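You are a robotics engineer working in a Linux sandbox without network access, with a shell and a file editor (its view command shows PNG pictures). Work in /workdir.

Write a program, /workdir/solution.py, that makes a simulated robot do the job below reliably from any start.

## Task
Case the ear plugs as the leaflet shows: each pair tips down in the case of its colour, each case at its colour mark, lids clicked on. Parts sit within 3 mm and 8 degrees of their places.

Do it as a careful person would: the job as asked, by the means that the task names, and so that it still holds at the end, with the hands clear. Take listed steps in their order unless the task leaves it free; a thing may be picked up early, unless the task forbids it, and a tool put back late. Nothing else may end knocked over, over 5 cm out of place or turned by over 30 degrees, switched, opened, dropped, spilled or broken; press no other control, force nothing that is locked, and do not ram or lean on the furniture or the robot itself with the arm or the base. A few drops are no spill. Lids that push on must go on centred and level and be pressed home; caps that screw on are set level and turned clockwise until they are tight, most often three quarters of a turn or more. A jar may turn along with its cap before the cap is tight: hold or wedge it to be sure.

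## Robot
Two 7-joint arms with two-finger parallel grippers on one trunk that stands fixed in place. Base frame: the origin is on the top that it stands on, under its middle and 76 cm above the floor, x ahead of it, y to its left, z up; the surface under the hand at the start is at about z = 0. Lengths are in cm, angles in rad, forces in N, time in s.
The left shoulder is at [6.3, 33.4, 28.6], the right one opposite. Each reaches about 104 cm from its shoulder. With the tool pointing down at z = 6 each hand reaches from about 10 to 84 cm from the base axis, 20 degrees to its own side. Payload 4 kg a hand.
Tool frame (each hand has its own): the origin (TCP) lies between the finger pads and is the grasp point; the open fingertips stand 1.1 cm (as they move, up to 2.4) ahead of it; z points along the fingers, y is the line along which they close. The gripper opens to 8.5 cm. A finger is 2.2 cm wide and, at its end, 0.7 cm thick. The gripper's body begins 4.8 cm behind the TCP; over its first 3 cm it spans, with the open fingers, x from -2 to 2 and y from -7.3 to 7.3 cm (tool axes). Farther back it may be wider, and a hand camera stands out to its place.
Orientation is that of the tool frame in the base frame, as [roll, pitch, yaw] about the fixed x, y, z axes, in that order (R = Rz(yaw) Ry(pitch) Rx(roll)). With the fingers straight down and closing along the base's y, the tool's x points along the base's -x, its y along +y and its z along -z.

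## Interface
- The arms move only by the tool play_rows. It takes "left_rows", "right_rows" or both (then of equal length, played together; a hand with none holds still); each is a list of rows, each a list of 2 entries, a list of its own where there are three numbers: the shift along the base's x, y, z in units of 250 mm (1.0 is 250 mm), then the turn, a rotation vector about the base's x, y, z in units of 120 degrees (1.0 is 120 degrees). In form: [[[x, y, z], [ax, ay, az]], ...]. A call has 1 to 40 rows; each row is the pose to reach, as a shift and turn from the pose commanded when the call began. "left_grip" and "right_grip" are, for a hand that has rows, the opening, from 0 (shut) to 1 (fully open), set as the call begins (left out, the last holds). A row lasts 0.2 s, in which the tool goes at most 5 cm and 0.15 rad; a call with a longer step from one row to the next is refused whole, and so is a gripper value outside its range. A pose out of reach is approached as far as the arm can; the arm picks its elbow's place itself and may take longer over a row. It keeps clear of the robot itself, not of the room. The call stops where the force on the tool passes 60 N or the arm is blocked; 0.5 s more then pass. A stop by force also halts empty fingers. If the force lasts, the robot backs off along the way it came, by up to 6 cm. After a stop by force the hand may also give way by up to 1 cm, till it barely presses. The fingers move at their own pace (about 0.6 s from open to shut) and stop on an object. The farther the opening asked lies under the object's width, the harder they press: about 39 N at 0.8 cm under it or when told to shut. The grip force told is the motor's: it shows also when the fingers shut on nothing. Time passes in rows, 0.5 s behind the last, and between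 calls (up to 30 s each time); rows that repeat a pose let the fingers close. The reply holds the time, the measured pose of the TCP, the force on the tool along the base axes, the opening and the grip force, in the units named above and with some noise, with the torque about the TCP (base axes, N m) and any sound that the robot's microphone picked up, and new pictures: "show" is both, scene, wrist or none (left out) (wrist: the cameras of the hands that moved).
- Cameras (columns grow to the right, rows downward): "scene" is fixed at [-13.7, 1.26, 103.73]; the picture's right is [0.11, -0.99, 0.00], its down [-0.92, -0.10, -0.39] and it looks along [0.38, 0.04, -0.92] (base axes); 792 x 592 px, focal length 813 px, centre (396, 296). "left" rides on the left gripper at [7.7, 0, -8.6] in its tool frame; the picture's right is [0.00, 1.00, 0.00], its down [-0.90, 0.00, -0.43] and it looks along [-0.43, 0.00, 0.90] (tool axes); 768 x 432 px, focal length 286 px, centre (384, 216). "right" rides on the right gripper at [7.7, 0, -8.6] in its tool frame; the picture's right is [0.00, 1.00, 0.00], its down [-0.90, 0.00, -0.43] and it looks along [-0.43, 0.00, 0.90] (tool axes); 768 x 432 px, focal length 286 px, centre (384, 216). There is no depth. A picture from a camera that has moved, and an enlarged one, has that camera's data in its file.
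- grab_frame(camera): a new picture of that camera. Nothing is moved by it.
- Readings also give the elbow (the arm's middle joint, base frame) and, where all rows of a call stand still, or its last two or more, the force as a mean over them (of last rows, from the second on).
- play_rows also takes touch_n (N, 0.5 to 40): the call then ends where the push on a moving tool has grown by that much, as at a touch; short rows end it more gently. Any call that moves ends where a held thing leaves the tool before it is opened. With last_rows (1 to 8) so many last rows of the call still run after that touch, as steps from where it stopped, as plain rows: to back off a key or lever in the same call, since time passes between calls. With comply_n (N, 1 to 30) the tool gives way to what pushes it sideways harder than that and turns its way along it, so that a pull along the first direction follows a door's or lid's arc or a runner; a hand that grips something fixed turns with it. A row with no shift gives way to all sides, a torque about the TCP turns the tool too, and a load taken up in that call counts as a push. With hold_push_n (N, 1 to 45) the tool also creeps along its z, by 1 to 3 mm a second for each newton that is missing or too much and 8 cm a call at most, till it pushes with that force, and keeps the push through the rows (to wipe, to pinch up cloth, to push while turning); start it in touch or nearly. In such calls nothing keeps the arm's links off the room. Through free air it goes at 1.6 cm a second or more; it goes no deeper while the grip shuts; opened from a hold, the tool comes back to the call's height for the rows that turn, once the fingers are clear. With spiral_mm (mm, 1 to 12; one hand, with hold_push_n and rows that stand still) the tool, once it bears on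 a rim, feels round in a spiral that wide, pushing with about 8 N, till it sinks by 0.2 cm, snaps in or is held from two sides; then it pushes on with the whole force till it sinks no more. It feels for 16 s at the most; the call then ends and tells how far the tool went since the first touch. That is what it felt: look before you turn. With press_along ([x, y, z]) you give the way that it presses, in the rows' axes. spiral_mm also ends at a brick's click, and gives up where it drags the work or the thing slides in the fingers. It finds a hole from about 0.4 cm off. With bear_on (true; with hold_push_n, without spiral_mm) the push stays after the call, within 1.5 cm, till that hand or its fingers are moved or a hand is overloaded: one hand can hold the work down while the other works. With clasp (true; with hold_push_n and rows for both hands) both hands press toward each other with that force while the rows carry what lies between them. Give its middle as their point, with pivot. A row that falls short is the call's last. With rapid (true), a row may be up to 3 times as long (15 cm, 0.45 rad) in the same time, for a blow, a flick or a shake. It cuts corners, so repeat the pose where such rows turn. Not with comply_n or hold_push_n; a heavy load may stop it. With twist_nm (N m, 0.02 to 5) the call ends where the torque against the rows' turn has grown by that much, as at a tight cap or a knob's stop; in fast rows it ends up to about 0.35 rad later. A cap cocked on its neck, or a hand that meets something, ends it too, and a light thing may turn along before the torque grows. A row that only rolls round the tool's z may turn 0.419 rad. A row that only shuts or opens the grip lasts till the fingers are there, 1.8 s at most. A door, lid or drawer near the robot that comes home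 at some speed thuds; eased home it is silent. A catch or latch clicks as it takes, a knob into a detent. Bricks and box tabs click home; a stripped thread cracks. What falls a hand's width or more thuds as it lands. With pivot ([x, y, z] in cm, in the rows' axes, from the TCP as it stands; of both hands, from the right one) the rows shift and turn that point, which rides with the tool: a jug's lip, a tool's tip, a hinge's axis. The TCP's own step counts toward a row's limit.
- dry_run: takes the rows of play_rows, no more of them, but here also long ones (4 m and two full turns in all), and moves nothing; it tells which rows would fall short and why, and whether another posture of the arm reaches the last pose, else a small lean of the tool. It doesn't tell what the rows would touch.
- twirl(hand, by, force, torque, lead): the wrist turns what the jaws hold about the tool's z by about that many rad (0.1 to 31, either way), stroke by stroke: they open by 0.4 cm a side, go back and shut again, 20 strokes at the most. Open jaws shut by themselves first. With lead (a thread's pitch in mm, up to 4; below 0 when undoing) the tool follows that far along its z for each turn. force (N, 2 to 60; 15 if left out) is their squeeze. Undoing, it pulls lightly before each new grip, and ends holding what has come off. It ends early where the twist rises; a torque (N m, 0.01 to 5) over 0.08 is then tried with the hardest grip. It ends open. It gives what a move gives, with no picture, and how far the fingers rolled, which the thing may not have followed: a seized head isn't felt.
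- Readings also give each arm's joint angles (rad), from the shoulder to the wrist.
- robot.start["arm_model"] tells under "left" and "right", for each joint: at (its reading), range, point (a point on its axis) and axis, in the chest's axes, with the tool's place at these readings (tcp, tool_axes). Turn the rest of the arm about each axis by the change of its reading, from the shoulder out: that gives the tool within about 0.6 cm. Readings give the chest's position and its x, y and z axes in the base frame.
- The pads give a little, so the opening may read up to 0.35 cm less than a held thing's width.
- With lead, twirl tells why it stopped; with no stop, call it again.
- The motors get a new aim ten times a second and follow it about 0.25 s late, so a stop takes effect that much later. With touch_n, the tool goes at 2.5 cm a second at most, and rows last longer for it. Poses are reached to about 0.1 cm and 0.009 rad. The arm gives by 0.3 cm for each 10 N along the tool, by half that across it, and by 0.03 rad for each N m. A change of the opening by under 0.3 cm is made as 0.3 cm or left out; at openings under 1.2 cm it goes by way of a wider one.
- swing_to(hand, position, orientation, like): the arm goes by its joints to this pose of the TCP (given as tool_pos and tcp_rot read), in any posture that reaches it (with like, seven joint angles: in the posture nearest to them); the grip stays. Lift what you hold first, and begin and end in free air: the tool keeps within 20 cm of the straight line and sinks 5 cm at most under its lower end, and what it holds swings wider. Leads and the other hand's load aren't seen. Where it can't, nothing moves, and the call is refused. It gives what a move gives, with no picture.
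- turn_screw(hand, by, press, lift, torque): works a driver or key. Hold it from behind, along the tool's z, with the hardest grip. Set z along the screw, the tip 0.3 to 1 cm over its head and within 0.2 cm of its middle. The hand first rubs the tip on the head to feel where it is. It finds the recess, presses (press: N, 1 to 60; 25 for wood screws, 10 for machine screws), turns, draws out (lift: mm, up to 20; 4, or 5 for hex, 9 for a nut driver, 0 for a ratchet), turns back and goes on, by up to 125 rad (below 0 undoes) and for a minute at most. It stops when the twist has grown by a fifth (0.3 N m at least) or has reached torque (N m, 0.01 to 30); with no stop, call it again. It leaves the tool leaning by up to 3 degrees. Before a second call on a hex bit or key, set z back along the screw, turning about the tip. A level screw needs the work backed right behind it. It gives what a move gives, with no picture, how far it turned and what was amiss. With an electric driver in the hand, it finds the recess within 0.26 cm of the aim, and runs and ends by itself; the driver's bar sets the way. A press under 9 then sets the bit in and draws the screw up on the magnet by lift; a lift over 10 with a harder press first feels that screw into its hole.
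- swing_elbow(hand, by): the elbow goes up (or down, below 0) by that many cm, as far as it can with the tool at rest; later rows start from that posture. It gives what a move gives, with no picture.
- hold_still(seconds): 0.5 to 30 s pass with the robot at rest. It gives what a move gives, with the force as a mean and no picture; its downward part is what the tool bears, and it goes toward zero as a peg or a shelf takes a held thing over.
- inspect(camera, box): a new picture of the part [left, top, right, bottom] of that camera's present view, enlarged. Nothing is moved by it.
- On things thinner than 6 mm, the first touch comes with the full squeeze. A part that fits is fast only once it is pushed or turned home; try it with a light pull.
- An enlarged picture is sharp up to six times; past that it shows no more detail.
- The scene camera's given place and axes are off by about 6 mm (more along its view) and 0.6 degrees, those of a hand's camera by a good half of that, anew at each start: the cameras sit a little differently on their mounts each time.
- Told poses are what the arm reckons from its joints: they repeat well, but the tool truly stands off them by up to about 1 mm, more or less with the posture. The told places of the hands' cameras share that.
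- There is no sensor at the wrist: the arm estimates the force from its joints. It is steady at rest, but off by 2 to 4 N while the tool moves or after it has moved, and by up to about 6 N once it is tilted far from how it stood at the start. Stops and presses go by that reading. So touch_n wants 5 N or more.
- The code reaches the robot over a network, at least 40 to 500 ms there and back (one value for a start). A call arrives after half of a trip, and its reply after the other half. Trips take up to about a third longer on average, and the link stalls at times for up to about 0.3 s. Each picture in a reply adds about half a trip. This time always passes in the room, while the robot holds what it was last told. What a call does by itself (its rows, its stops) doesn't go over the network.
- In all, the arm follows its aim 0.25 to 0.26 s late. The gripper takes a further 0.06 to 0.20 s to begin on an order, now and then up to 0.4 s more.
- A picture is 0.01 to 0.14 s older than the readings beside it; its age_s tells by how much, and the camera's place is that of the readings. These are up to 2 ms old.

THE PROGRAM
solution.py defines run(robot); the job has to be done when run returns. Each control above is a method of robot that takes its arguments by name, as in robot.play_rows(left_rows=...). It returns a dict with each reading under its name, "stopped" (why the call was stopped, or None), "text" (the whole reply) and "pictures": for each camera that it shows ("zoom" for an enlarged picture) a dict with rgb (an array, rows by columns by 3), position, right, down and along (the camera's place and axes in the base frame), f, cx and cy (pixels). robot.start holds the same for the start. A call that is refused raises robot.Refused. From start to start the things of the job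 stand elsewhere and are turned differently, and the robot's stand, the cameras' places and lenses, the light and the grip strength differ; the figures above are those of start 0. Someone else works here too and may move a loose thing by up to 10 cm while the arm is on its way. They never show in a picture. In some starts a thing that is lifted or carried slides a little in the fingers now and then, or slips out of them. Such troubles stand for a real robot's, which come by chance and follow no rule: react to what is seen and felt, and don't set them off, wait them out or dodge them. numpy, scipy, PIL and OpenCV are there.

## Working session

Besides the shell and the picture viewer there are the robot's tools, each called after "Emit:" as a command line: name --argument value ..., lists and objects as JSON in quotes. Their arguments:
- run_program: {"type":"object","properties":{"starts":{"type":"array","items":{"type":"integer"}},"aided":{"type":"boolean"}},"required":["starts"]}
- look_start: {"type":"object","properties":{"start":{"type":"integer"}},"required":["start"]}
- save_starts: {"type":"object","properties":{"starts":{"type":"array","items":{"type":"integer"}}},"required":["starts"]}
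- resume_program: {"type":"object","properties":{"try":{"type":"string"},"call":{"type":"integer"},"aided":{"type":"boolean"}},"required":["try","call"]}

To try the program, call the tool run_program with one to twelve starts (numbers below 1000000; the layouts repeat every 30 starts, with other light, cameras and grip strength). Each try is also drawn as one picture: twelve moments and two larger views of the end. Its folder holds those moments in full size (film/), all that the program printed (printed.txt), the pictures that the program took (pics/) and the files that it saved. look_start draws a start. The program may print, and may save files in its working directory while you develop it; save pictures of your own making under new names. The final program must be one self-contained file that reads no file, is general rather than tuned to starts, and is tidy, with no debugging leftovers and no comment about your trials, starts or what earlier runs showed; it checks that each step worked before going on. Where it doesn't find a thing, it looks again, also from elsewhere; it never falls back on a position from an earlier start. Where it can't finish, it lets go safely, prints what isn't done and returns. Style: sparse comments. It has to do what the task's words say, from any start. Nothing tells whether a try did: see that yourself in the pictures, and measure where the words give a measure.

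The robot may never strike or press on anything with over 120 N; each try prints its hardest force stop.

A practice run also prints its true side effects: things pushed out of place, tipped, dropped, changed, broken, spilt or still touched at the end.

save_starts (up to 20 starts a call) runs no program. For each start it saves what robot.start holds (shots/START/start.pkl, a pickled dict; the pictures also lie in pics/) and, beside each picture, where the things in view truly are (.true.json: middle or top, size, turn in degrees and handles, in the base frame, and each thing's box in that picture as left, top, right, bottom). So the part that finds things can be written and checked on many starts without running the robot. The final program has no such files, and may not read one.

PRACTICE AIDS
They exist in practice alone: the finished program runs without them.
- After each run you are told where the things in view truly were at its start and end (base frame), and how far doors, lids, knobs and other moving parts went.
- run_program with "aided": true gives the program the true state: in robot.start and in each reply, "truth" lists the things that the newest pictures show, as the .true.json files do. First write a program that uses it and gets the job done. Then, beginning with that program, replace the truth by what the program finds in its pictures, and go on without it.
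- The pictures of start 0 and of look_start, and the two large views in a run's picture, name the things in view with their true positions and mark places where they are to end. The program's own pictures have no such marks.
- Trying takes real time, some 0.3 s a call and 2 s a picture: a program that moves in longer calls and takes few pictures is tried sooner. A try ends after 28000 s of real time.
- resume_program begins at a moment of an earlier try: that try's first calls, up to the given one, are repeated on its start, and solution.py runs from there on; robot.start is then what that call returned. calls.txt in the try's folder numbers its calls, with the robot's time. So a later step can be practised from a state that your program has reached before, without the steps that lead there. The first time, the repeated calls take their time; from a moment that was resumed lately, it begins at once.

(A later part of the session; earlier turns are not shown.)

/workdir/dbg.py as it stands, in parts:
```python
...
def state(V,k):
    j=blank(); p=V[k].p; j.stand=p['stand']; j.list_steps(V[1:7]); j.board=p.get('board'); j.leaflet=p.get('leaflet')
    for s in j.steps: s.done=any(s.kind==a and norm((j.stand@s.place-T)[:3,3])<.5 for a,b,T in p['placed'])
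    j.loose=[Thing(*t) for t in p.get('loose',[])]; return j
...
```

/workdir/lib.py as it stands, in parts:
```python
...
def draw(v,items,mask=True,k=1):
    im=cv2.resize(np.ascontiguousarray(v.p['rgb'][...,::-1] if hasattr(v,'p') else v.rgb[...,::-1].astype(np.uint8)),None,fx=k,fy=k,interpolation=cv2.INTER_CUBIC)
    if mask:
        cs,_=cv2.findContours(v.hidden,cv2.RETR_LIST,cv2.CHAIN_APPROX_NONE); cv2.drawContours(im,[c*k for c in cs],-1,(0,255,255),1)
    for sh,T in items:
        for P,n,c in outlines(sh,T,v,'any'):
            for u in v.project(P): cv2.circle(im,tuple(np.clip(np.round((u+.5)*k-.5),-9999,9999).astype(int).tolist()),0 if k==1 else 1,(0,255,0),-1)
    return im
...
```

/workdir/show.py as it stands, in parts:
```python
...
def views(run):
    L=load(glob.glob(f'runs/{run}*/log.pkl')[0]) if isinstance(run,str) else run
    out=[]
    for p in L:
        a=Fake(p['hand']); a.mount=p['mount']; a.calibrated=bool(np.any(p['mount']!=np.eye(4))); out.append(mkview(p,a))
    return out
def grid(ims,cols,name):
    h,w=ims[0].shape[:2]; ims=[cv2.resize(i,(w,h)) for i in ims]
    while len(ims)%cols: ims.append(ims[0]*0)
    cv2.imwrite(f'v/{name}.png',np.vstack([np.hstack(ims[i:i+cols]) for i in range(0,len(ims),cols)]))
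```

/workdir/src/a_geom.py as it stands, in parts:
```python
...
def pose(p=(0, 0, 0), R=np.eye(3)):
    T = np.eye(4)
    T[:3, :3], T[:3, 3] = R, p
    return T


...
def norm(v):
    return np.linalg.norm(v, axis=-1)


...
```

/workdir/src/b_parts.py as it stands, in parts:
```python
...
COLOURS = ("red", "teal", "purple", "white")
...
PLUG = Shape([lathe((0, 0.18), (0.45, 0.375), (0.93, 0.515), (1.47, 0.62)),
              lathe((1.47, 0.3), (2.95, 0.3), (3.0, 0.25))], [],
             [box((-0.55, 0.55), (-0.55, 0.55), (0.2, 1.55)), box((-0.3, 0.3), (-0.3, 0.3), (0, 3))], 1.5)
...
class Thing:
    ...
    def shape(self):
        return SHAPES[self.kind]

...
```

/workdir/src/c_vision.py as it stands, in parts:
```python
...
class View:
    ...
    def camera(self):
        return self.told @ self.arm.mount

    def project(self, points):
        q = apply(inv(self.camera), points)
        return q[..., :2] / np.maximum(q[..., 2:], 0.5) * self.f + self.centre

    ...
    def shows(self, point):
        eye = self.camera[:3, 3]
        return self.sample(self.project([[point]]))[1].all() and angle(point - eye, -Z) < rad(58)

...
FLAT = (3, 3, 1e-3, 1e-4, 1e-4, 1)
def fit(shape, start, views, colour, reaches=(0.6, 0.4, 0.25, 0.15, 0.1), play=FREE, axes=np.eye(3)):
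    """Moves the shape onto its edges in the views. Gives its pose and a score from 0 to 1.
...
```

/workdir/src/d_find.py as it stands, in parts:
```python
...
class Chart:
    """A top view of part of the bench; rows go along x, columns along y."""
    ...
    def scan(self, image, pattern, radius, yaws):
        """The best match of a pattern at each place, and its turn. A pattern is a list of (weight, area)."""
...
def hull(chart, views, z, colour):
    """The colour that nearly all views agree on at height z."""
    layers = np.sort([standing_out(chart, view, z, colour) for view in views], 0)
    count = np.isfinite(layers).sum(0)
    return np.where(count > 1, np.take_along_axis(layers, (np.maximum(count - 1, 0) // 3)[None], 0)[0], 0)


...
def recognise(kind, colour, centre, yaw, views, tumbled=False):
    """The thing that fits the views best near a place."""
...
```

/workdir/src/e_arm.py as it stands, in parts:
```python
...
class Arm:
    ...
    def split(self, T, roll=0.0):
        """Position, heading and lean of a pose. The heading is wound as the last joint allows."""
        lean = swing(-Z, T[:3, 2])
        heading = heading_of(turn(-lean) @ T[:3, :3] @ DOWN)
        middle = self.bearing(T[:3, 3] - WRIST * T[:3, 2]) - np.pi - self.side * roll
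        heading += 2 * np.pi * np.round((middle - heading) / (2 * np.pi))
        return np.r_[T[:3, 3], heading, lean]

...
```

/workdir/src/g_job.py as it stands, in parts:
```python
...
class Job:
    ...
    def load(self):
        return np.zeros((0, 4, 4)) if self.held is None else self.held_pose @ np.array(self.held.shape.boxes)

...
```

```bash
cd /workdir && cat src/x_debug.py; cat show.py dbg.py lib.py o.sh sm.py; ls runs | tail -12; df -h /workdir | tail -1
```

```text
import pickle, sys, time, traceback
_run=run
MAXFAIL=5
def run(robot):
    log=[]; out=open('out.txt','w'); st={'trace':[],'truth':[], 'calls':0,'t':0}
    NAMES={'case':'sample case','plug':'sample ear plug','lid':'sample case lid'}
    def pr(*a): print(f"[{st['calls']} {st['t']:.0f}s]",*a,file=out,flush=True)
    class Spy:
        start=robot.start; Refused=robot.Refused
        def __getattr__(s,n):
            def call(**k):
                r=getattr(robot,n)(**k); st['calls']+=1; st['t']=r.get('time',st['t']) or st['t']
                if n in('grab_frame','inspect'):
                    st['pic']=next(iter(r['pictures'].values())); st['truth']=r.get('truth') or []
                else:
                    extra=[l[:230] for l in r['text'].split('\n') if l and 'joints allow' not in l and not l.startswith(('left_','right_','chest','time','truth','head'))]
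                    if n=='play_rows' and st.get('job'): st['trace'].append((st['calls'],sys._getframe(3).f_code.co_name,sys._getframe(4).f_code.co_name,st['job'].arm and st['job'].arm.aim.copy(),{a:b for a,b in r.items() if a.endswith('tool_pos')},{a:b[-1] for a,b in k.items() if a.endswith('rows')},r['stopped']))
                    if n=='dry_run': extra=[l for l in extra if 'every row is in reach' not in l][:1]
                    if extra: pr('    .',n,[r.get(h+'_contact_force') for h in('left','right') if h+'_rows' in k],extra)
                return r
            return call
    def tr(th):
        ts=[t for t in st['truth'] if t['name']==NAMES[th.kind]]
        s=f"{th.name} {th.centre.round(2)} tilt {np.degrees(th.tilt):.0f} sc {th.score:.2f}"
        if not ts: return s
        t=min(ts,key=lambda t:norm(th.centre-t['centre']))
        dy=(np.degrees(heading_of(th.pose))-t['yaw']+90)%180-90 if th.kind!='plug' else 0
        return s+f" | err {(th.centre-t['centre']).round(2)} ttilt {t['tilt']} dyaw {dy:.1f}"
    def wrap(o,n,after=None,before=None):
        f=getattr(o,n) if not isinstance(o,dict) else o[n]
        def g(*a,**k):
            if before: before(*a,**k)
            r=f(*a,**k)
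            if after: after(r,*a,**k)
            return r
        setattr(o,n,g) if not isinstance(o,dict) else o.__setitem__(n,g)
    G=Job.work.__globals__
    def looked(v,arm,*a,**k):
        p=dict(st['pic']); f=sys._getframe(2)
        while f.f_code.co_name in('g','<listcomp>','<lambda>'): f=f.f_back
        job=st.get('job'); step=st.get('step')
        p.update(name=f.f_code.co_name,hand=arm.name,tool=arm.pose.copy(),opening=arm.opening,truth=st['truth'],call=st['calls'],mount=arm.mount.copy(),
                 stand=None if job.stand is None else job.stand.copy(),step=step and (step.kind,step.colour,step.place),
                 held=job.held and (job.held.kind,job.held.colour,job.held_pose.copy()),thing=st.get('thing') and (st['thing'].kind,st['thing'].colour,st['thing'].pose.copy()),
                 placed=[(t.kind,t.colour,t.pose) for t in job.placed()],loose=[(t.kind,t.colour,t.pose.copy(),t.score) for t in job.loose],board=job.board,leaflet=job.leaflet)
        p['png']=cv2.imencode('.png',p.pop('rgb'))[1]; log.append(p); st.setdefault('alltruth',[]).extend(st['truth'])
    wrap(Arm,'look',looked)
    wrap(Job,'work',before=lambda job:st.update(job=job))
    wrap(Job,'carry_out',before=lambda job,s:(st.update(step=s),pr('==',s.case,s.kind)))
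    wrap(Job,'line_up',before=lambda job,p:st.update(thing=p.thing),after=lambda r,*a:r or pr('  replan'))
    wrap(G,'calibrate',lambda r,arm,*a:pr('cal',arm.name,r[0][:3,3].round(2),round(r[1],2),arm.mount[:3,3].round(2),rotvec(arm.mount[:3,:3]).round(3)))
    def stock(r,job,*a):
        st['truth']=st.pop('alltruth',[])[::-1]
        pr('stock',' '.join(f'{t.colour[0]}{t.kind[0]}{t.score:.2f}' for t in job.loose), 'leaflet',None if job.leaflet is None else (job.leaflet-job.stand)[:2,3].round(1))
    wrap(Job,'take_stock',stock)
    def chosen(r,job,s,**k):
        p=r[0]; a=p.arm.split(p.pick); b=p.arm.split(p.goal@p.grasp.pose)
        pr('  plan',p.arm.name,'direct' if r[1] else 'ASIDE',f'cost {p.cost:.1f} open {p.opening:.1f} at',p.thing.centre.round(1),f'head {np.degrees(a[3]):.0f}>{np.degrees(b[3]):.0f} lean {np.degrees(norm(a[4:])):.0f}>{np.degrees(norm(b[4:])):.0f}')
    wrap(Job,'choose',chosen)
    wrap(G,'measure',lambda r,*a:pr('  seen',tr(r)))
    def held(r,th,T,v):
        pr('  held',tr(Thing(th.kind,th.colour,r,agreement(th.shape,r,[v],th.colour))),'moved',(r-T)[:3,3].round(2),'w',v.arm.opening)
    wrap(G,'measure_held',held)
    wrap(Job,'lower',lambda r,job,T,past:pr(f'  lower short {job.height_over(T):.2f} off',(job.arm.pose@job.held_pose-T)[:2,3].round(2),'stand',job.stand[:2,3].round(2)))
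    wrap(Job,'send_home',lambda r,job,k,T,a:pr(f'  home {r} {job.height_over(T):.2f} off',(job.arm.pose@job.held_pose-T)[:2,3].round(2)))
    wrap(G,'fit',lambda r,*a,**k:st.update(fit=r))
    wrap(Job,'sits',lambda r,job,s:pr('  sits',r,(st['fit'][0]-job.stand@s.place)[:2,3].round(2),tr(Thing(s.kind,s.colour,job.stand@s.place,st['fit'][1]))))
    wrap(Job,'check_stand',lambda r,job:pr('  stand',(st['fit'][0]-job.stand)[:2,3].round(2) if norm((st['fit'][0]-job.stand)[:3,3])<1 else 'unseen',round(st['fit'][1],2)))
    def failed(job):
        pr('  FAIL',sys.exc_info()[1],'w',job.arm.opening); st['fails']=st.get('fails',0)+1
        if st['fails']>MAXFAIL: raise RuntimeError('too many failures')
    wrap(Job,'recover',before=failed)
    t0=time.process_time()
    try: _run(Spy())
    except Exception as e: pr(traceback.format_exc()[-900:] if 'too many' not in str(e) else 'ABORT'); print('CRASH')
    finally:
        pr('cpu',round(time.process_time()-t0)); pickle.dump(log,open('log.pkl','wb')); pickle.dump(st['trace'],open('trace.pkl','wb'))
from lib import *
def views(run):
    L=load(glob.glob(f'runs/{run}*/log.pkl')[0]) if isinstance(run,str) else run
    out=[]
    for p in L:
        a=Fake(p['hand']); a.mount=p['mount']; a.calibrated=bool(np.any(p['mount']!=np.eye(4))); out.append(mkview(p,a))
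    return out
def grid(ims,cols,name):
    h,w=ims[0].shape[:2]; ims=[cv2.resize(i,(w,h)) for i in ims]
    while len(ims)%cols: ims.append(ims[0]*0)
    cv2.imwrite(f'v/{name}.png',np.vstack([np.hstack(ims[i:i+cols]) for i in range(0,len(ims),cols)]))
from show import *
import collections
class R0: pass
def blank():
    r=R0(); r.start=pickle.load(open('shots/0/start.pkl','rb')); return Job(r)
def state(V,k):
    j=blank(); p=V[k].p; j.stand=p['stand']; j.list_steps(V[1:7]); j.board=p.get('board'); j.leaflet=p.get('leaflet')
    for s in j.steps: s.done=any(s.kind==a and norm((j.stand@s.place-T)[:3,3])<.5 for a,b,T in p['placed'])
    j.loose=[Thing(*t) for t in p.get('loose',[])]; return j
def why(j,th,goals,arms=None):
    ob=j.obstacles(th); c=collections.Counter(); arms=arms or j.arms
    for g in grasps(th):
        pick=th.pose@g.twist@g.pose; o=goals(g)
        if not o: c['nogoal']+=1; continue
        if min(max(a.strain(pick),a.strain(backed_off(pick,7))) for a in arms)>=1: c['strain']+=1; continue
        if crowding(pick,g.width,g.width+.8,ob)==np.inf:
            B=np.concatenate([backed_off(pick,b)@gripper(g.width+.8) for b in(0,1.5,3.5,7)]); r=gaps(B,ob); k=np.argmin(r)
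            c['pick%d/%d'%(k,np.argmin(gaps(ob[k],B))%18)]+=1; continue
        ok=[goal for goal,e in o if crowding(goal@g.pose,g.width,g.width+1,ob)<np.inf]
        if not ok:
            c['place']+=1; continue
        if not any(max(a.strain(pick),a.strain(goal@g.pose))<1 for a in arms for goal in ok): c['strain2']+=1; continue
        c['ok']+=1
    print(th.name,th.centre.round(1),round(np.degrees(th.tilt)),dict(c.most_common()))
import glob,pickle,time,sys,os
for _f in sorted(glob.glob('/workdir/src/[a-w]_*.py')): exec(compile(open(_f).read(),_f,'exec'))
from dev import load
from mont import mont
STANDS={4:(24.3,-5),15:(24.3,-5),18:(24.3,-5),27:(24.3,-5),7:(29.3,-5),12:(24.3,5),17:(24.3,5),0:(29.3,0),14:(29.3,0),23:(29.3,0),28:(24.3,0)}
class Fake:
    def __init__(s,name): s.name=name; s.mount=np.eye(4); s.calibrated=False
def mkview(p,arm):
    arm.pose,arm.opening=p['tool'],p['opening']; v=View(p,arm); v.p=p; return v
def draw(v,items,mask=True,k=1):
    im=cv2.resize(np.ascontiguousarray(v.p['rgb'][...,::-1] if hasattr(v,'p') else v.rgb[...,::-1].astype(np.uint8)),None,fx=k,fy=k,interpolation=cv2.INTER_CUBIC)
    if mask:
        cs,_=cv2.findContours(v.hidden,cv2.RETR_LIST,cv2.CHAIN_APPROX_NONE); cv2.drawContours(im,[c*k for c in cs],-1,(0,255,255),1)
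    for sh,T in items:
        for P,n,c in outlines(sh,T,v,'any'):
            for u in v.project(P): cv2.circle(im,tuple(np.clip(np.round((u+.5)*k-.5),-9999,9999).astype(int).tolist()),0 if k==1 else 1,(0,255,0),-1)
    return im
def sets():
    for f in sorted(glob.glob('/workdir/runs/009_*/log.pkl')+glob.glob('/workdir/runs/010_*/log.pkl')):
        yield int(f.split('start')[1].split('/')[0]),load(f)
NAMES={'case':'sample case','plug':'sample ear plug','lid':'sample case lid'}
def cmp(th,TR):
    ts=[t for t in TR if t['name']==NAMES[th.kind]]
    if not ts: return None,None,None,None
    t=min(ts,key=lambda t:norm(th.centre-t['centre']))
    dy=(np.degrees(heading_of(th.pose))-t['yaw']+90)%180-90 if th.kind!='plug' else 0
    return t,th.centre-t['centre'],np.degrees(th.tilt)-t['tilt'],dy
#!/bin/bash
# o.sh RUN [from-pattern]
cat runs/$1*/out.txt | sed 's/; the commanded pose now lies.*//; s/the force on the tool changed by as much as was asked/touch/; s/play_rows//' | cut -c1-${W:-200} | sed -n "/${2:-.}/,\$p"
# sm.py RUNPREFIX: short summary of runs
import sys,glob,re,numpy as np
for d in sorted(glob.glob(f'runs/{sys.argv[1]}*')):
    L=open(d+'/out.txt').read().split('\n'); print('##',d.split('/')[1],L[-2][:40]); step=''
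    for l in L:
        m=re.match(r'\[(\d+) \d+s\] +(.*)',l)
        if not m:
            if l: print('     ',l[:150])
            continue
        c,t=m.groups(); show=False
        if t.startswith('=='): step=t[3:]; continue
        e=re.search(r'err \[(.*?)\]',t); e=np.array(e.group(1).split(),float) if e else np.zeros(3)
        sc=re.search(r'sc (\S+)',t); sc=float(sc.group(1)) if sc else 1
        if t.startswith(('FAIL','replan','ABORT','Trace')): show=True
        elif t.startswith('plan'): show='ASIDE' in t or float(re.search(r'cost (\S+)',t).group(1))>4
        elif t.startswith('seen'): show=abs(e).max()>.25 or sc<.7
        elif t.startswith('held'):
            mv=np.array(re.search(r'moved \[(.*?)\]',t).group(1).split(),float); show=abs(e[:2]).max()>.2 or abs(e[2])>.33 or abs(mv).max()>.27 or sc<(.3 if 'plug' in t else .65)
        elif t.startswith('lower'): show=float(t.split()[2])>(.5 if 'lid' in step else .65 if 'case' in step else .2)
        elif t.startswith('home'): show='False' in t or abs(np.array(re.search(r'\[(.*?)\]',t).group(1).split(),float)).max()>.2
        elif t.startswith('sits'): show='False' in t or abs(e).max()>.25 or sc<(.8 if 'plug' in step else .55)
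        elif t.startswith('stand'): show='unseen' not in t and (float(t.split()[-1])<.55 or abs(np.array(re.search(r'\[(.*?)\]',t).group(1).split(),float)).max()>.2)
        elif t.startswith('cal'): show=float(re.search(r'\] (\S+) \[',t).group(1))<.8
        elif t.startswith('.'): show='dry_run' not in t and not ('plug' not in step and ('as much as was asked' in t or 'it sank' in t or 'snap' in t))
        if show: print(f' {c} {step}:',re.sub(r'; the commanded.*|play_rows','',re.sub(r' +',' ',t)).replace('the force on the tool changed by as much as was asked','touch')[:170])
022_start15
022_start17
022_start27
023_start27
024_start27
025_start27
026_start14
026_start18
026_start27
026_start28
026_start4
026_start8
/dev/vda        252G  3.6G   78G   5% /
```

```bash
cd /workdir && python3 sm.py 026_start8 | head -60; cat > t9.py <<'E'
from show import *
V=views('026_start8')
for k,v in enumerate(V): print(k,v.p['name'],v.p['hand'],v.p['call'],end=' | ')
S=[v for v in V if v.p['name']=='survey']
ims=[np.ascontiguousarray(v.p['rgb'][...,::-1]) for v in S]
grid([ims[i] for i in (2,4,10,12,13,14)],2,'s8')
E
python3 t9.py | cut -c1-1500
```

```text
## 026_start8 [1616 2001s] cpu 198
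 190 red plug: seen clear lid [41.71 9.85 1.37] tilt 7 sc 0.56 | err [ 0.21 0.15 -0.73] ttilt 0 dyaw 1.8
 190 red plug: seen clear lid [40.36 -9.4 2.05] tilt 0 sc 0.44 | err [ 0.06 -0. -0.05] ttilt 0 dyaw 1.3
 267 red plug: seen clear lid [41.32 9.68 2.24] tilt 13 sc 0.55 | err [-0.18 -0.02 0.14] ttilt 0 dyaw 5.2
 290 red plug: sits False [ 0.08 -0.11] red plug [30.33 5.49 4.4 ] tilt 0 sc 0.56 | err [-0.17 0.09 -0. ] ttilt 0 dyaw 0.0
 290 red plug: FAIL the red plug doesn't sit right w 1.61
 313 red plug: sits False [-0. -0.04] red plug [30.33 5.47 4.4 ] tilt 0 sc 0.49 | err [-0.17 0.07 -0. ] ttilt 0 dyaw 0.0
 393 red plug: seen white plug [ 29.23 -37.41 2.4 ] tilt 0 sc 0.40 | err [-0.07 -0.11 -0. ] ttilt 0 dyaw 0.0
 454 red plug: seen clear lid [41.13 9.61 2.64] tilt 73 sc 0.54 | err [-0.37 -0.09 0.54] ttilt 0 dyaw 2.5
 515 red plug: seen clear lid [41.54 9.73 1.63] tilt 0 sc 0.70 | err [ 0.04 0.03 -0.47] ttilt 0 dyaw 0.7
 515 red plug: FAIL no red plug is in sight w 8.51
 571 red plug: seen clear lid [41.3 9.67 2.18] tilt 17 sc 0.64 | err [-0.2 -0.03 0.08] ttilt 0 dyaw -2.4
 632 red plug: seen clear lid [40.42 -9.35 2.05] tilt 0 sc 0.42 | err [ 0.12 0.05 -0.05] ttilt 0 dyaw 3.9
 632 red plug: seen clear lid [41.63 9.75 1.51] tilt 0 sc 0.56 | err [ 0.13 0.05 -0.59] ttilt 0 dyaw 1.3
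 690 red plug: seen clear lid [41.39 9.64 2.05] tilt 0 sc 0.56 | err [-0.11 -0.06 -0.05] ttilt 0 dyaw 1.2
 690 red plug: FAIL no red plug is in sight w 8.51
 752 teal plug: seen white plug [ 29.3 -37.53 2.4 ] tilt 0 sc 0.42 | err [-0. -0.23 -0. ] ttilt 0 dyaw 0.0
 813 teal plug: seen clear lid [41.33 9.77 2.35] tilt 0 sc 0.60 | err [-0.17 0.07 0.25] ttilt 0 dyaw -0.8
 819 teal plug: seen teal plug [ 35.06 -40.95 1.82] tilt 0 sc 1.00 | err [ 0.06 -0.05 0.32] ttilt 0 dyaw 0.0
 829 teal plug: held teal plug [22.69 -0.76 8.73] tilt 0 sc 0.56 | err [-0.01 -0.06 0.33] ttilt 5 dyaw 0.0 moved [-0.01 -0. 0.29] w 0.53
 897 teal plug: seen clear lid [41.56 9.74 1.58] tilt 0 sc 0.67 | err [ 0.06 0.04 -0.52] ttilt 0 dyaw 0.3
 952 teal plug: seen clear lid [41.32 9.68 2.16] tilt 16 sc 0.64 | err [-0.18 -0.02 0.06] ttilt 0 dyaw -2.4
 1036 purple plug: seen clear lid [40.36 -9.4 2.05] tilt 0 sc 0.44 | err [ 0.06 -0. -0.05] ttilt 0 dyaw 1.2
 1036 purple plug: seen clear lid [41.67 9.81 1.4 ] tilt 0 sc 0.52 | err [ 0.17 0.11 -0.7 ] ttilt 0 dyaw 2.0
 1094 purple plug: seen clear lid [41.39 9.69 2.05] tilt 0 sc 0.61 | err [-0.11 -0.01 -0.05] ttilt 0 dyaw 1.4
 1096 purple plug: plan left ASIDE cost 2.6 open 2.7 at [ 25. -42.3 0.6] head -275>-270 lean 20>20
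 1175 purple plug: seen white plug [ 29.25 -37.49 2.32] tilt 8 sc 0.42 | err [-0.05 -0.19 -0.08] ttilt 0 dyaw 0.0
 1177 purple plug: plan left direct cost 4.1 open 2.0 at [33.4 16.1 1.5] head -91>-89 lean 40>40
 1261 purple plug: seen clear lid [41.28 9.78 2.46] tilt 0 sc 0.55 | err [-0.22 0.08 0.36] ttilt 0 dyaw -0.9
 1322 purple plug: seen clear lid [41.58 9.8 1.48] tilt 4 sc 0.71 | err [ 0.08 0.1 -0.62] ttilt 0 dyaw 0.6
 1377 purple plug: seen clear lid [41.32 9.68 2.18] tilt 18 sc 0.67 | err [-0.18 -0.02 0.08] ttilt 0 dyaw -2.6
 1377 purple plug: FAIL no purple plug is in sight w 8.51
 1439 white plug: seen clear lid [41.63 9.76 1.49] tilt 0 sc 0.56 | err [ 0.13 0.06 -0.61] ttilt 0 dyaw 1.2
 1439 white plug: seen clear lid [40.37 -9.42 2.05] tilt 0 sc 0.45 | err [ 0.07 -0.02 -0.05] ttilt 0 dyaw 1.4
 1497 white plug: seen clear lid [41.36 9.69 2.05] tilt 0 sc 0.60 | err [-0.14 -0.01 -0.05] ttilt 0 dyaw 1.6
 1503 white plug: seen white plug [ 24.39 -28.79 3.01] tilt 0 sc 1.00 | err [ 0.09 -0.19 0.61] ttilt 0 dyaw 0.0
 1526 white plug: seen white plug [ 29.61 -37.46 2.98] tilt 0 sc 0.95 | err [ 0.31 -0.16 0.58] ttilt 0 dyaw 0.0
 1537 white plug: stand [-0.23 0.02] 0.83
0 find_stand right 5 | 1 calibrate right 9 | 2 calibrate right 12 | 3 calibrate right 15 | 4 calibrate right 18 | 5 calibrate right 21 | 6 calibrate right 24 | 7 survey right 28 | 8 survey right 31 | 9 survey right 34 | 10 survey right 37 | 11 survey right 40 | 12 survey right 43 | 13 survey right 46 | 14 survey right 49 | 15 line_up right 55 | 16 line_up right 57 | 17 check_hold right 65 | 18 check_stand right 66 | 19 sits right 72 | 20 line_up right 78 | 21 line_up right 80 | 22 check_hold right 88 | 23 check_stand right 89 | 24 sits right 95 | 25 line_up right 101 | 26 line_up right 103 | 27 check_hold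 right 111 | 28 check_stand right 112 | 29 sits right 118 | 30 line_up right 124 | 31 line_up right 126 | 32 check_hold right 134 | 33 check_stand right 135 | 34 sits right 141 | 35 calibrate left 150 | 36 calibrate left 153 | 37 calibrate left 156 | 38 calibrate left 159 | 39 calibrate left 162 | 40 calibrate left 165 | 41 survey left 169 | 42 survey left 172 | 43 survey left 175 | 44 survey left 178 | 45 survey left 181 | 46 survey left 184 | 47 survey left 187 | 48 survey left 190 | 49 calibrate right 200 | 50 calibrate right 203 | 51 calibrate right 206 | 52 calibrate right 209 | 53 calibrate right 212 | 54 calibrate right 215 | 55 survey right 219 | 56 survey right 222 | 57 survey right 225 | 58 survey right 228 | 59 survey right 231 | 60 survey right 234 | 61 survey right 237 | 62 survey right 240 | 63 survey left 249 | 64 survey left 252 | 65 survey left 255 | 66 surve
```

View /workdir/v/s8.png

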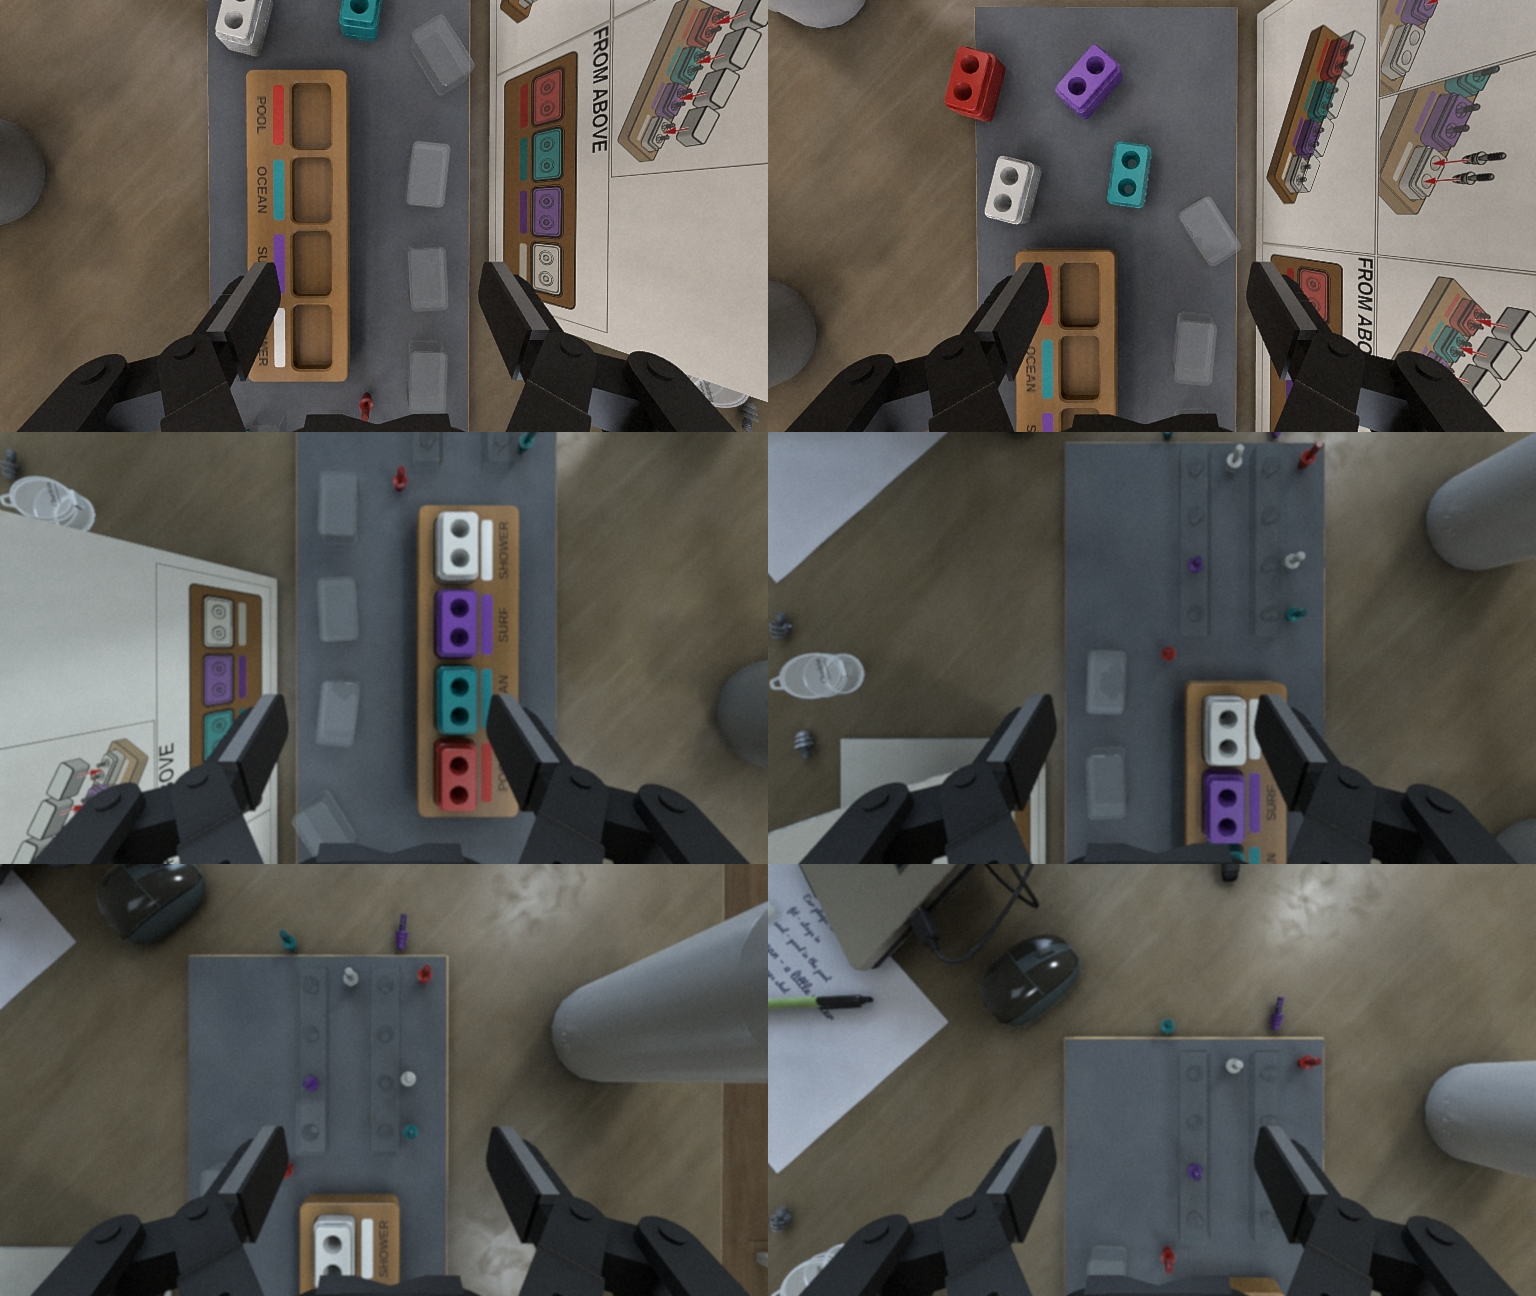

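```bash
cd /workdir && grep -E "cal |stock" runs/026_start8/out.txt | cut -c1-200 | head -12; cat > t9.py <<'E'
from dbg import *
V=views('026_start8')
j=state(V,48); vs=V[41:49]
span=np.sort(j.stand[1,3]+np.array([14,-52]))
chart=Chart((7,j.stand[0,3]+27),span)
TR=[t for v in vs for t in v.p['truth']]
seen={}
for t in TR:
    if t['name']=='sample ear plug': seen[tuple(np.round(t['centre'],1))]=t
for c,t in seen.items():
    out=[]
    i,jj=np.unravel_index(np.argmin(norm(chart.xy-c[:2])),chart.xy.shape[:2])
    for col in COLOURS:
        s=[]
        for z in (0.6,1.4,2.2):
            level=np.clip(hull(chart,vs,z,col),0,1)
            s.append(chart.scan(level,plug_pattern,1.5,[0])[0][i-5:i+6,jj-5:jj+6].max())
        out.append(max(s))
    col=COLOURS[int(np.argmax(out))]
    th=recognise('plug',col,np.array(c),0,[v for v in vs if v.shows(np.array(c))])
    print(c,t['tilt'],np.round(out,2),col,round(th.score,2),(th.centre-c).round(2))
E
python3 t9.py
```

```text
[24 36s] cal right [29.29 -5.03  3.1 ] 0.91 [ 0.15 -0.02  0.16] [-0.004  0.004 -0.   ]
[49 51s] stock rc0.88 tc0.87 pc0.86 wc0.82 cl0.84 cl0.81 cl0.80 leaflet [17.1 13.7]
[165 180s] cal left [29.26 -4.98  3.1 ] 0.9 [-0.12  0.13  0.13] [ 0.009 -0.003 -0.017]
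[190 195s] stock rp0.50 tp0.71 tp0.52 pp0.57 wp0.53 wp0.48 cl0.57 cl0.55 cl0.81 leaflet [17.1 13.6]
[215 239s] cal right [29.3  -5.05  3.11] 0.93 [ 0.15 -0.02  0.16] [-0.004  0.004 -0.   ]
[240 254s] stock cl0.94 cl0.85 cl0.84 cl0.49 rp0.50 tp0.71 pp0.57 wp0.53 wp0.48 leaflet [17.1 13.7]
[267 290s] stock rp0.64 tp0.73 pp0.58 wp0.61 wp0.51 cl0.54 cl0.53 cl0.47 cl0.84 cl0.49 leaflet [17.1 13.6]
[310 340s] cal left [29.25 -5.    3.1 ] 0.84 [-0.12  0.13  0.13] [ 0.009 -0.003 -0.017]
[338 382s] cal right [29.29 -5.07  3.1 ] 0.9 [ 0.15 -0.02  0.16] [-0.004  0.004 -0.   ]
[363 397s] stock cl0.86 cl0.81 cl0.81 tp0.73 pp0.58 wp0.61 wp0.51 cl0.47 leaflet [17.1 13.7]
[393 434s] stock tp0.62 wp0.49 cl0.56 cl0.53 cl0.51 cl0.81 leaflet [17.1 13.6]
[424 475s] stock cl0.88 cl0.88 cl0.81 cl0.48 tp0.62 leaflet [17.1 13.7]
(np.float64(22.9), np.float64(-37.6), np.float64(2.4)) 0 [ 0.9   0.07  0.04 -0.  ] red 0.51 [ 0.13 -0.31 -0.28]
(np.float64(35.0), np.float64(-20.6), np.float64(2.4)) 0 [0.82 0.   0.04 0.  ] red 0.39 [ 0.26 -0.   -0.  ]
(np.float64(24.1), np.float64(-24.0), np.float64(2.4)) 0 [0.   0.75 0.   0.  ] teal 0.51 [ 0.04 -0.21 -0.  ]
(np.float64(35.0), np.float64(-40.9), np.float64(1.5)) 0 [0.   0.94 0.   0.05] teal 0.71 [ 0.17  0.08 -0.  ]
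(np.float64(24.8), np.float64(-42.2), np.float64(0.6)) 79 [0.   0.   0.78 0.  ] purple 0.58 [ 0.15 -0.13  0.  ]
(np.float64(32.7), np.float64(-28.2), np.float64(2.6)) 0 [ 0.  -0.   0.7  0. ] purple 0.4 [ 0.06 -0.02 -0.2 ]
(np.float64(24.3), np.float64(-28.6), np.float64(2.4)) 0 [ 0.   -0.04  0.    0.61] white 0.47 [ 0.15 -0.18  0.11]
(np.float64(29.3), np.float64(-37.3), np.float64(2.4)) 0 [ 0.   -0.02  0.    0.61] white 0.52 [ 0.2  -0.12 -0.  ]
```

```bash
cd /workdir && ls shots | wc -l; cat > t9.py <<'E'
from dbg import *
def blur(rgb):
    g=np.float32(rgb).mean(2)
    def slope(s):
        b=cv2.GaussianBlur(g,(0,0),s); return np.hypot(*np.gradient(b))
    f,c=slope(0.7),slope(2.5)
    ridge=(c>np.percentile(c,97))&(c>0.95*cv2.dilate(c,np.ones((3,3))))
    r=np.median((cv2.dilate(f,np.ones((3,3)))/np.maximum(c,1e-6))[ridge])
    # r^2=(s2+2.5^2)/(s2+.7^2)
    return np.sqrt(max((6.25-.49*r*r)/(r*r-1),0))
if __name__=='__main__':
  out=[]
  for f in sorted(glob.glob('shots/*/start.pkl'),key=lambda f:int(f.split('/')[1])):
    s=pickle.load(open(f,'rb')); out.append((f.split('/')[1],*[round(blur(s['pictures'][h]['rgb']),1) for h in('left','right')]))
  print(' '.join(f'{a}:{b}/{c}' for a,b,c in out))
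  V=views('026_start8')
  d=collections.defaultdict(list)
  for v in V[:110]: d[v.p['hand'],v.p['name']].append(round(blur(v.p['rgb']),1))
  for k in d: print(k,[float(x) for x in d[k][:14]])
  ks=[k for k,v in enumerate(V) if v.p['hand']=='left' and v.p['name'] in('line_up','sits','check_hold')]
  print([(k,V[k].p['name'],V[k].p['call']) for k in ks])
  grid([np.ascontiguousarray(V[k].p['rgb'][...,::-1]) for k in ks[:5]+[k for k in ks if V[k].p['call']>1499][:1]],2,'s8')
E
python3 t9.py | cut -c1-900
```

```text
30
0:0.6000000238418579/0.6000000238418579 1:0.5/0.6000000238418579 2:0.8999999761581421/0.30000001192092896 3:0.699999988079071/0.5 4:0.800000011920929/0.6000000238418579 5:0.800000011920929/0.4000000059604645 6:0.6000000238418579/0.5 7:0.6000000238418579/0.4000000059604645 8:1.0/0.4000000059604645 9:0.5/0.6000000238418579 10:0.699999988079071/0.699999988079071 11:0.8999999761581421/0.4000000059604645 12:0.5/0.30000001192092896 13:0.6000000238418579/0.30000001192092896 14:0.800000011920929/0.10000000149011612 15:0.6000000238418579/0.5 16:0.4000000059604645/0.4000000059604645 17:0.699999988079071/0.8999999761581421 18:0.6000000238418579/0.800000011920929 19:0.30000001192092896/0.6000000238418579 20:0.8999999761581421/0.800000011920929 21:0.20000000298023224/0.6000000238418579 22:0.8999999761581421/1.0 23:0.30000001192092896/0.4000000059604645 24:0.20000000298023224/0.6000000238418579 25:0.6
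('right', 'find_stand') [0.4000000059604645]
('right', 'calibrate') [0.4000000059604645, 0.4000000059604645, 0.5, 0.5, 0.4000000059604645, 0.4000000059604645, 0.4000000059604645, 0.4000000059604645, 0.5, 0.4000000059604645, 0.4000000059604645, 0.4000000059604645, 0.4000000059604645, 0.4000000059604645]
('right', 'survey') [0.4000000059604645, 0.5, 0.4000000059604645, 0.5, 0.4000000059604645, 0.4000000059604645, 0.5, 0.5, 0.5, 0.4000000059604645, 0.5, 0.4000000059604645, 0.4000000059604645, 0.4000000059604645]
('right', 'line_up') [0.699999988079071, 0.4000000059604645, 0.6000000238418579, 0.5, 0.8999999761581421, 0.5, 0.5, 0.4000000059604645]
('right', 'check_hold') [0.4000000059604645, 0.5, 0.5, 0.5]
('right', 'check_stand') [0.4000000059604645, 0.4000000059604645, 0.4000000059604645, 0.4000000059604645]
('right', 'sits') [0.5, 0.4000000059604645, 0.4000000059604645, 0.5]
('left', 'calibrate') [1.0, 1.0, 1.100000023841858, 1.100000023841858, 1.0, 1.0, 1.0, 1.0, 1.100000023841858, 1.100000023841858, 1.0, 1.0]
('left', 'survey') [1.0, 1.100000023841858, 1.0, 1.100000023841858, 1.0, 1.0, 1.0, 1.0, 1.0, 1.0, 1.100000023841858, 1.0, 1.0, 1.0]
('left', 'line_up') [1.0, 1.100000023841858]
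('left', 'check_hold') [1.0]
('left', 'check_stand') [1.100000023841858]
('left', 'sits') [1.0, 1.0]
[(70, 'line_up', 273), (71, 'line_up', 275), (72, 'check_hold', 283), (74, 'sits', 290), (81, 'sits', 313), (213, 'line_up', 819), (214, 'line_up', 821), (215, 'check_hold', 829), (217, 'sits', 836), (248, 'line_up', 958), (249, 'line_up', 960), (250, 'check_hold', 968), (252, 'sits', 975), (284, 'line_up', 1100), (285, 'line_up', 1102), (286, 'check_hold', 1109), (303, 'line_up', 1182), (304, 'line_up', 1184), (305, 'check_hold', 1192), (307, 'sits', 1199), (385, 'line_up', 1503), (386, 'line_up', 1505), (387, 'check_hold', 1513), (389, 'sits', 1520), (390, 'line_up', 1526), (391, 'line_up', 1528), (392, 'check_hold', 1536), (394, 'sits', 1543), (401, 'line_up', 1568), (402, 'line_up', 1570), (403, 'check_hold', 1578), (405, 'line_up', 1594), (406, 'line_up', 1596), (407, 'check_hold', 1604)]
```

View /workdir/v/s8.png

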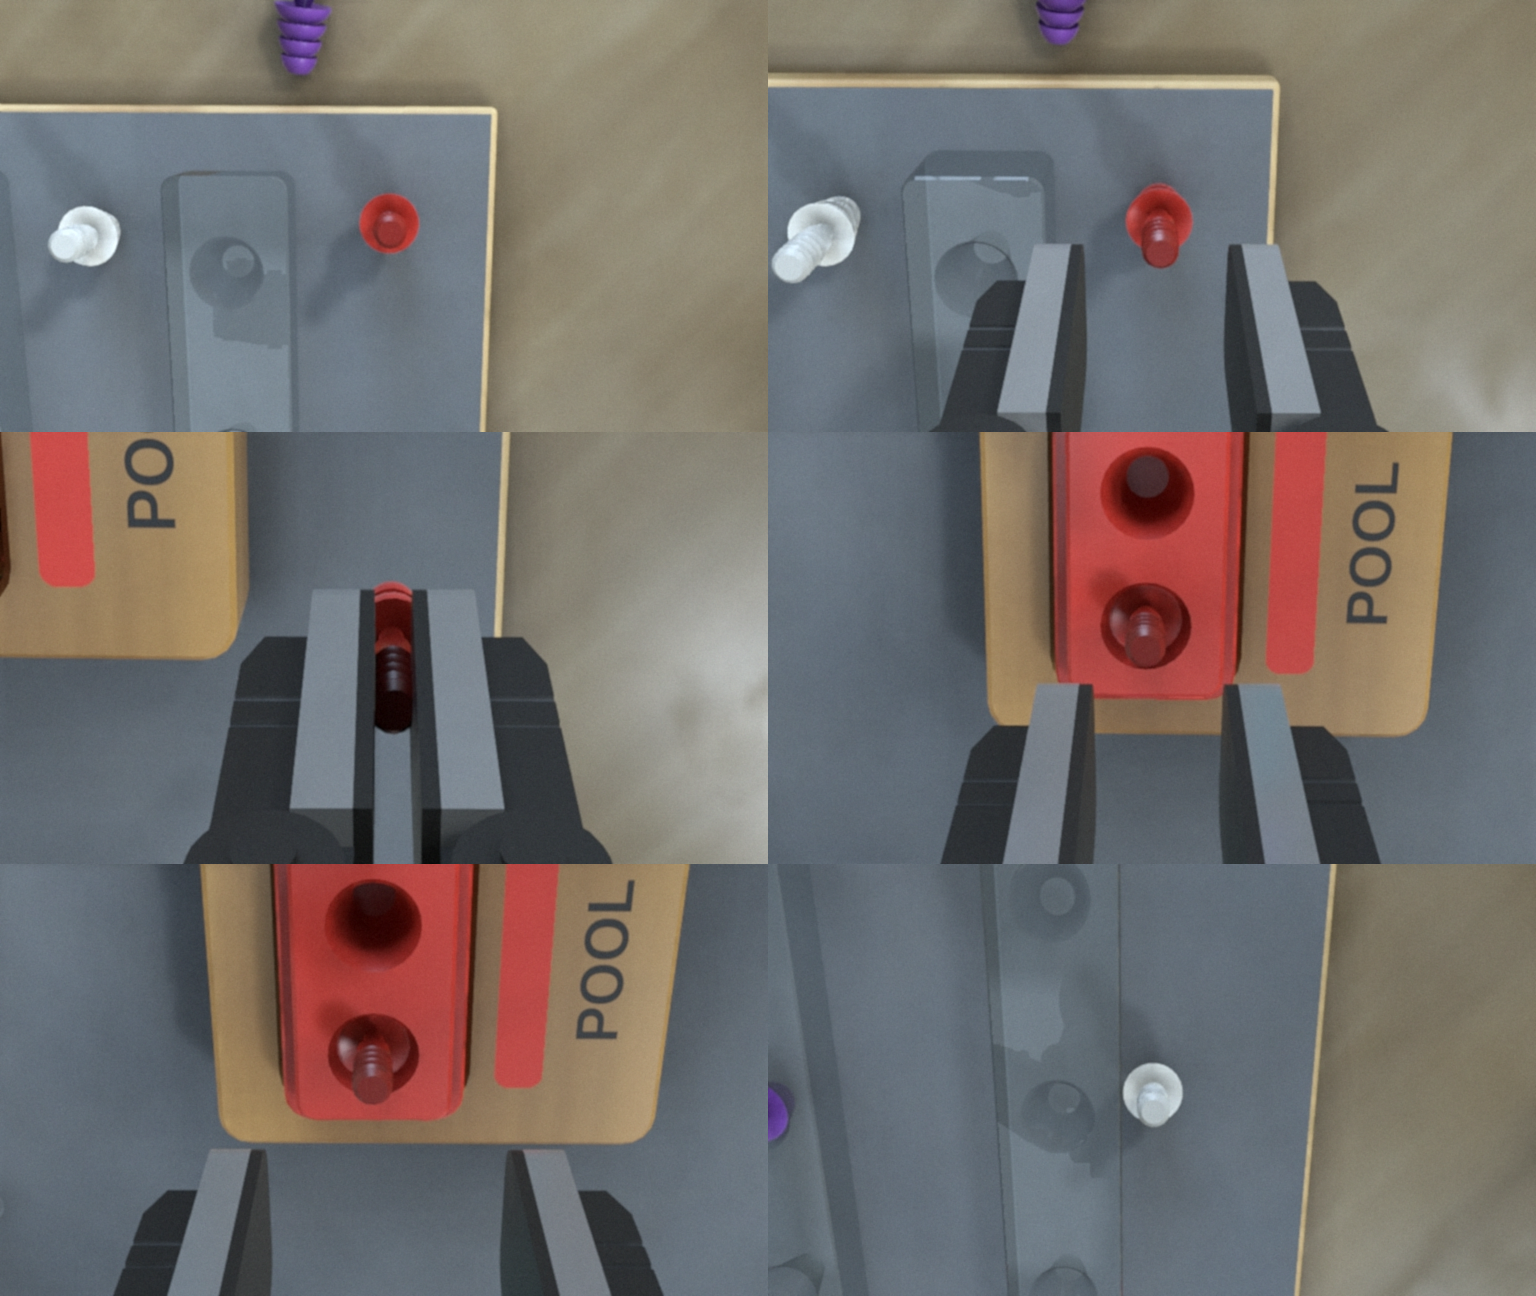

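```bash
cd /workdir && cat > t10.py <<'E'
from dbg import *
V=views('026_start8')
ims=[]
for a,b,col in ((385,386,'white'),(390,391,'white'),(213,214,'teal'),(70,71,'red')):
    vs=[V[a],V[b]]; th=Thing(*V[a].p['thing'])
    t=min((t for t in V[a].p['truth'] if t['name']=='sample ear plug'),key=lambda t:norm(th.centre-t['centre']))
    T=pose(np.array(t['centre'])-Z*1.5)
    print(col,t['centre'],t['tilt'],'eyes',[v.camera[:3,3].round(1) for v in vs])
    for v in vs:
        F,s=fit(PLUG,T,[v],col,(0.4,0.25,0.15,0.1,0.07),FLAT); print('   flat',(F-T)[:3,3].round(2),round(s,2),end=' ')
        F,s=fit(PLUG,T,[v],col,(0.4,0.25,0.15,0.1,0.07),(3,3,3,1e-4,1e-4,1)); print(' z-free',(F-T)[:3,3].round(2),round(s,2))
        u=v.project(T[:3,3]+Z*1.5).astype(int); im=draw(v,[(PLUG,T)],False,2)[max(0,2*u[1]-150):2*u[1]+150,max(0,2*u[0]-150):2*u[0]+150]; ims.append(im)
grid(ims,4,'s8')
E
python3 t10.py
```

```text
white [24.3, -28.6, 2.4] 0 eyes [array([ 24.5, -32.9,  21.1]), array([ 24.5, -36.3,  17.6])]
   flat [ 0.08 -0.06  0.  ] 0.96  z-free [ 0.09 -0.19  0.61] 1.0
   flat [ 0.01 -0.07  0.  ] 0.86  z-free [ 0.02 -0.4   0.6 ] 0.98
white [29.3, -37.3, 2.4] 0 eyes [array([ 36.4, -39.1,  22.9]), array([ 33. , -38.2,  19.4])]
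   flat [ 0.09 -0.11  0.  ] 0.94  z-free [ 0.33 -0.16  0.63] 0.94
   flat [ 0.1  -0.03  0.  ] 0.98  z-free [ 0.19 -0.05  0.46] 1.0
teal [35.0, -40.9, 1.5] 0 eyes [array([ 35.3, -40.7,  21.7]), array([ 36.1, -44.1,  18.2])]
   flat [ 0.06 -0.06  0.  ] 1.0  z-free [ 0.06 -0.05  0.32] 1.0
   flat [-0.01 -0.09  0.  ] 1.0  z-free [ 0.   -0.13  0.22] 1.0
red [22.9, -37.6, 2.4] 0 eyes [array([ 23.2, -39.7,  21.9]), array([ 23.2, -43.3,  18.3])]
   flat [ 0.07 -0.03  0.  ] 1.0  z-free [ 0.07 -0.04  0.05] 1.0
   flat [ 0.03 -0.1   0.  ] 0.97  z-free [ 0.04 -0.18  0.21] 0.99
```

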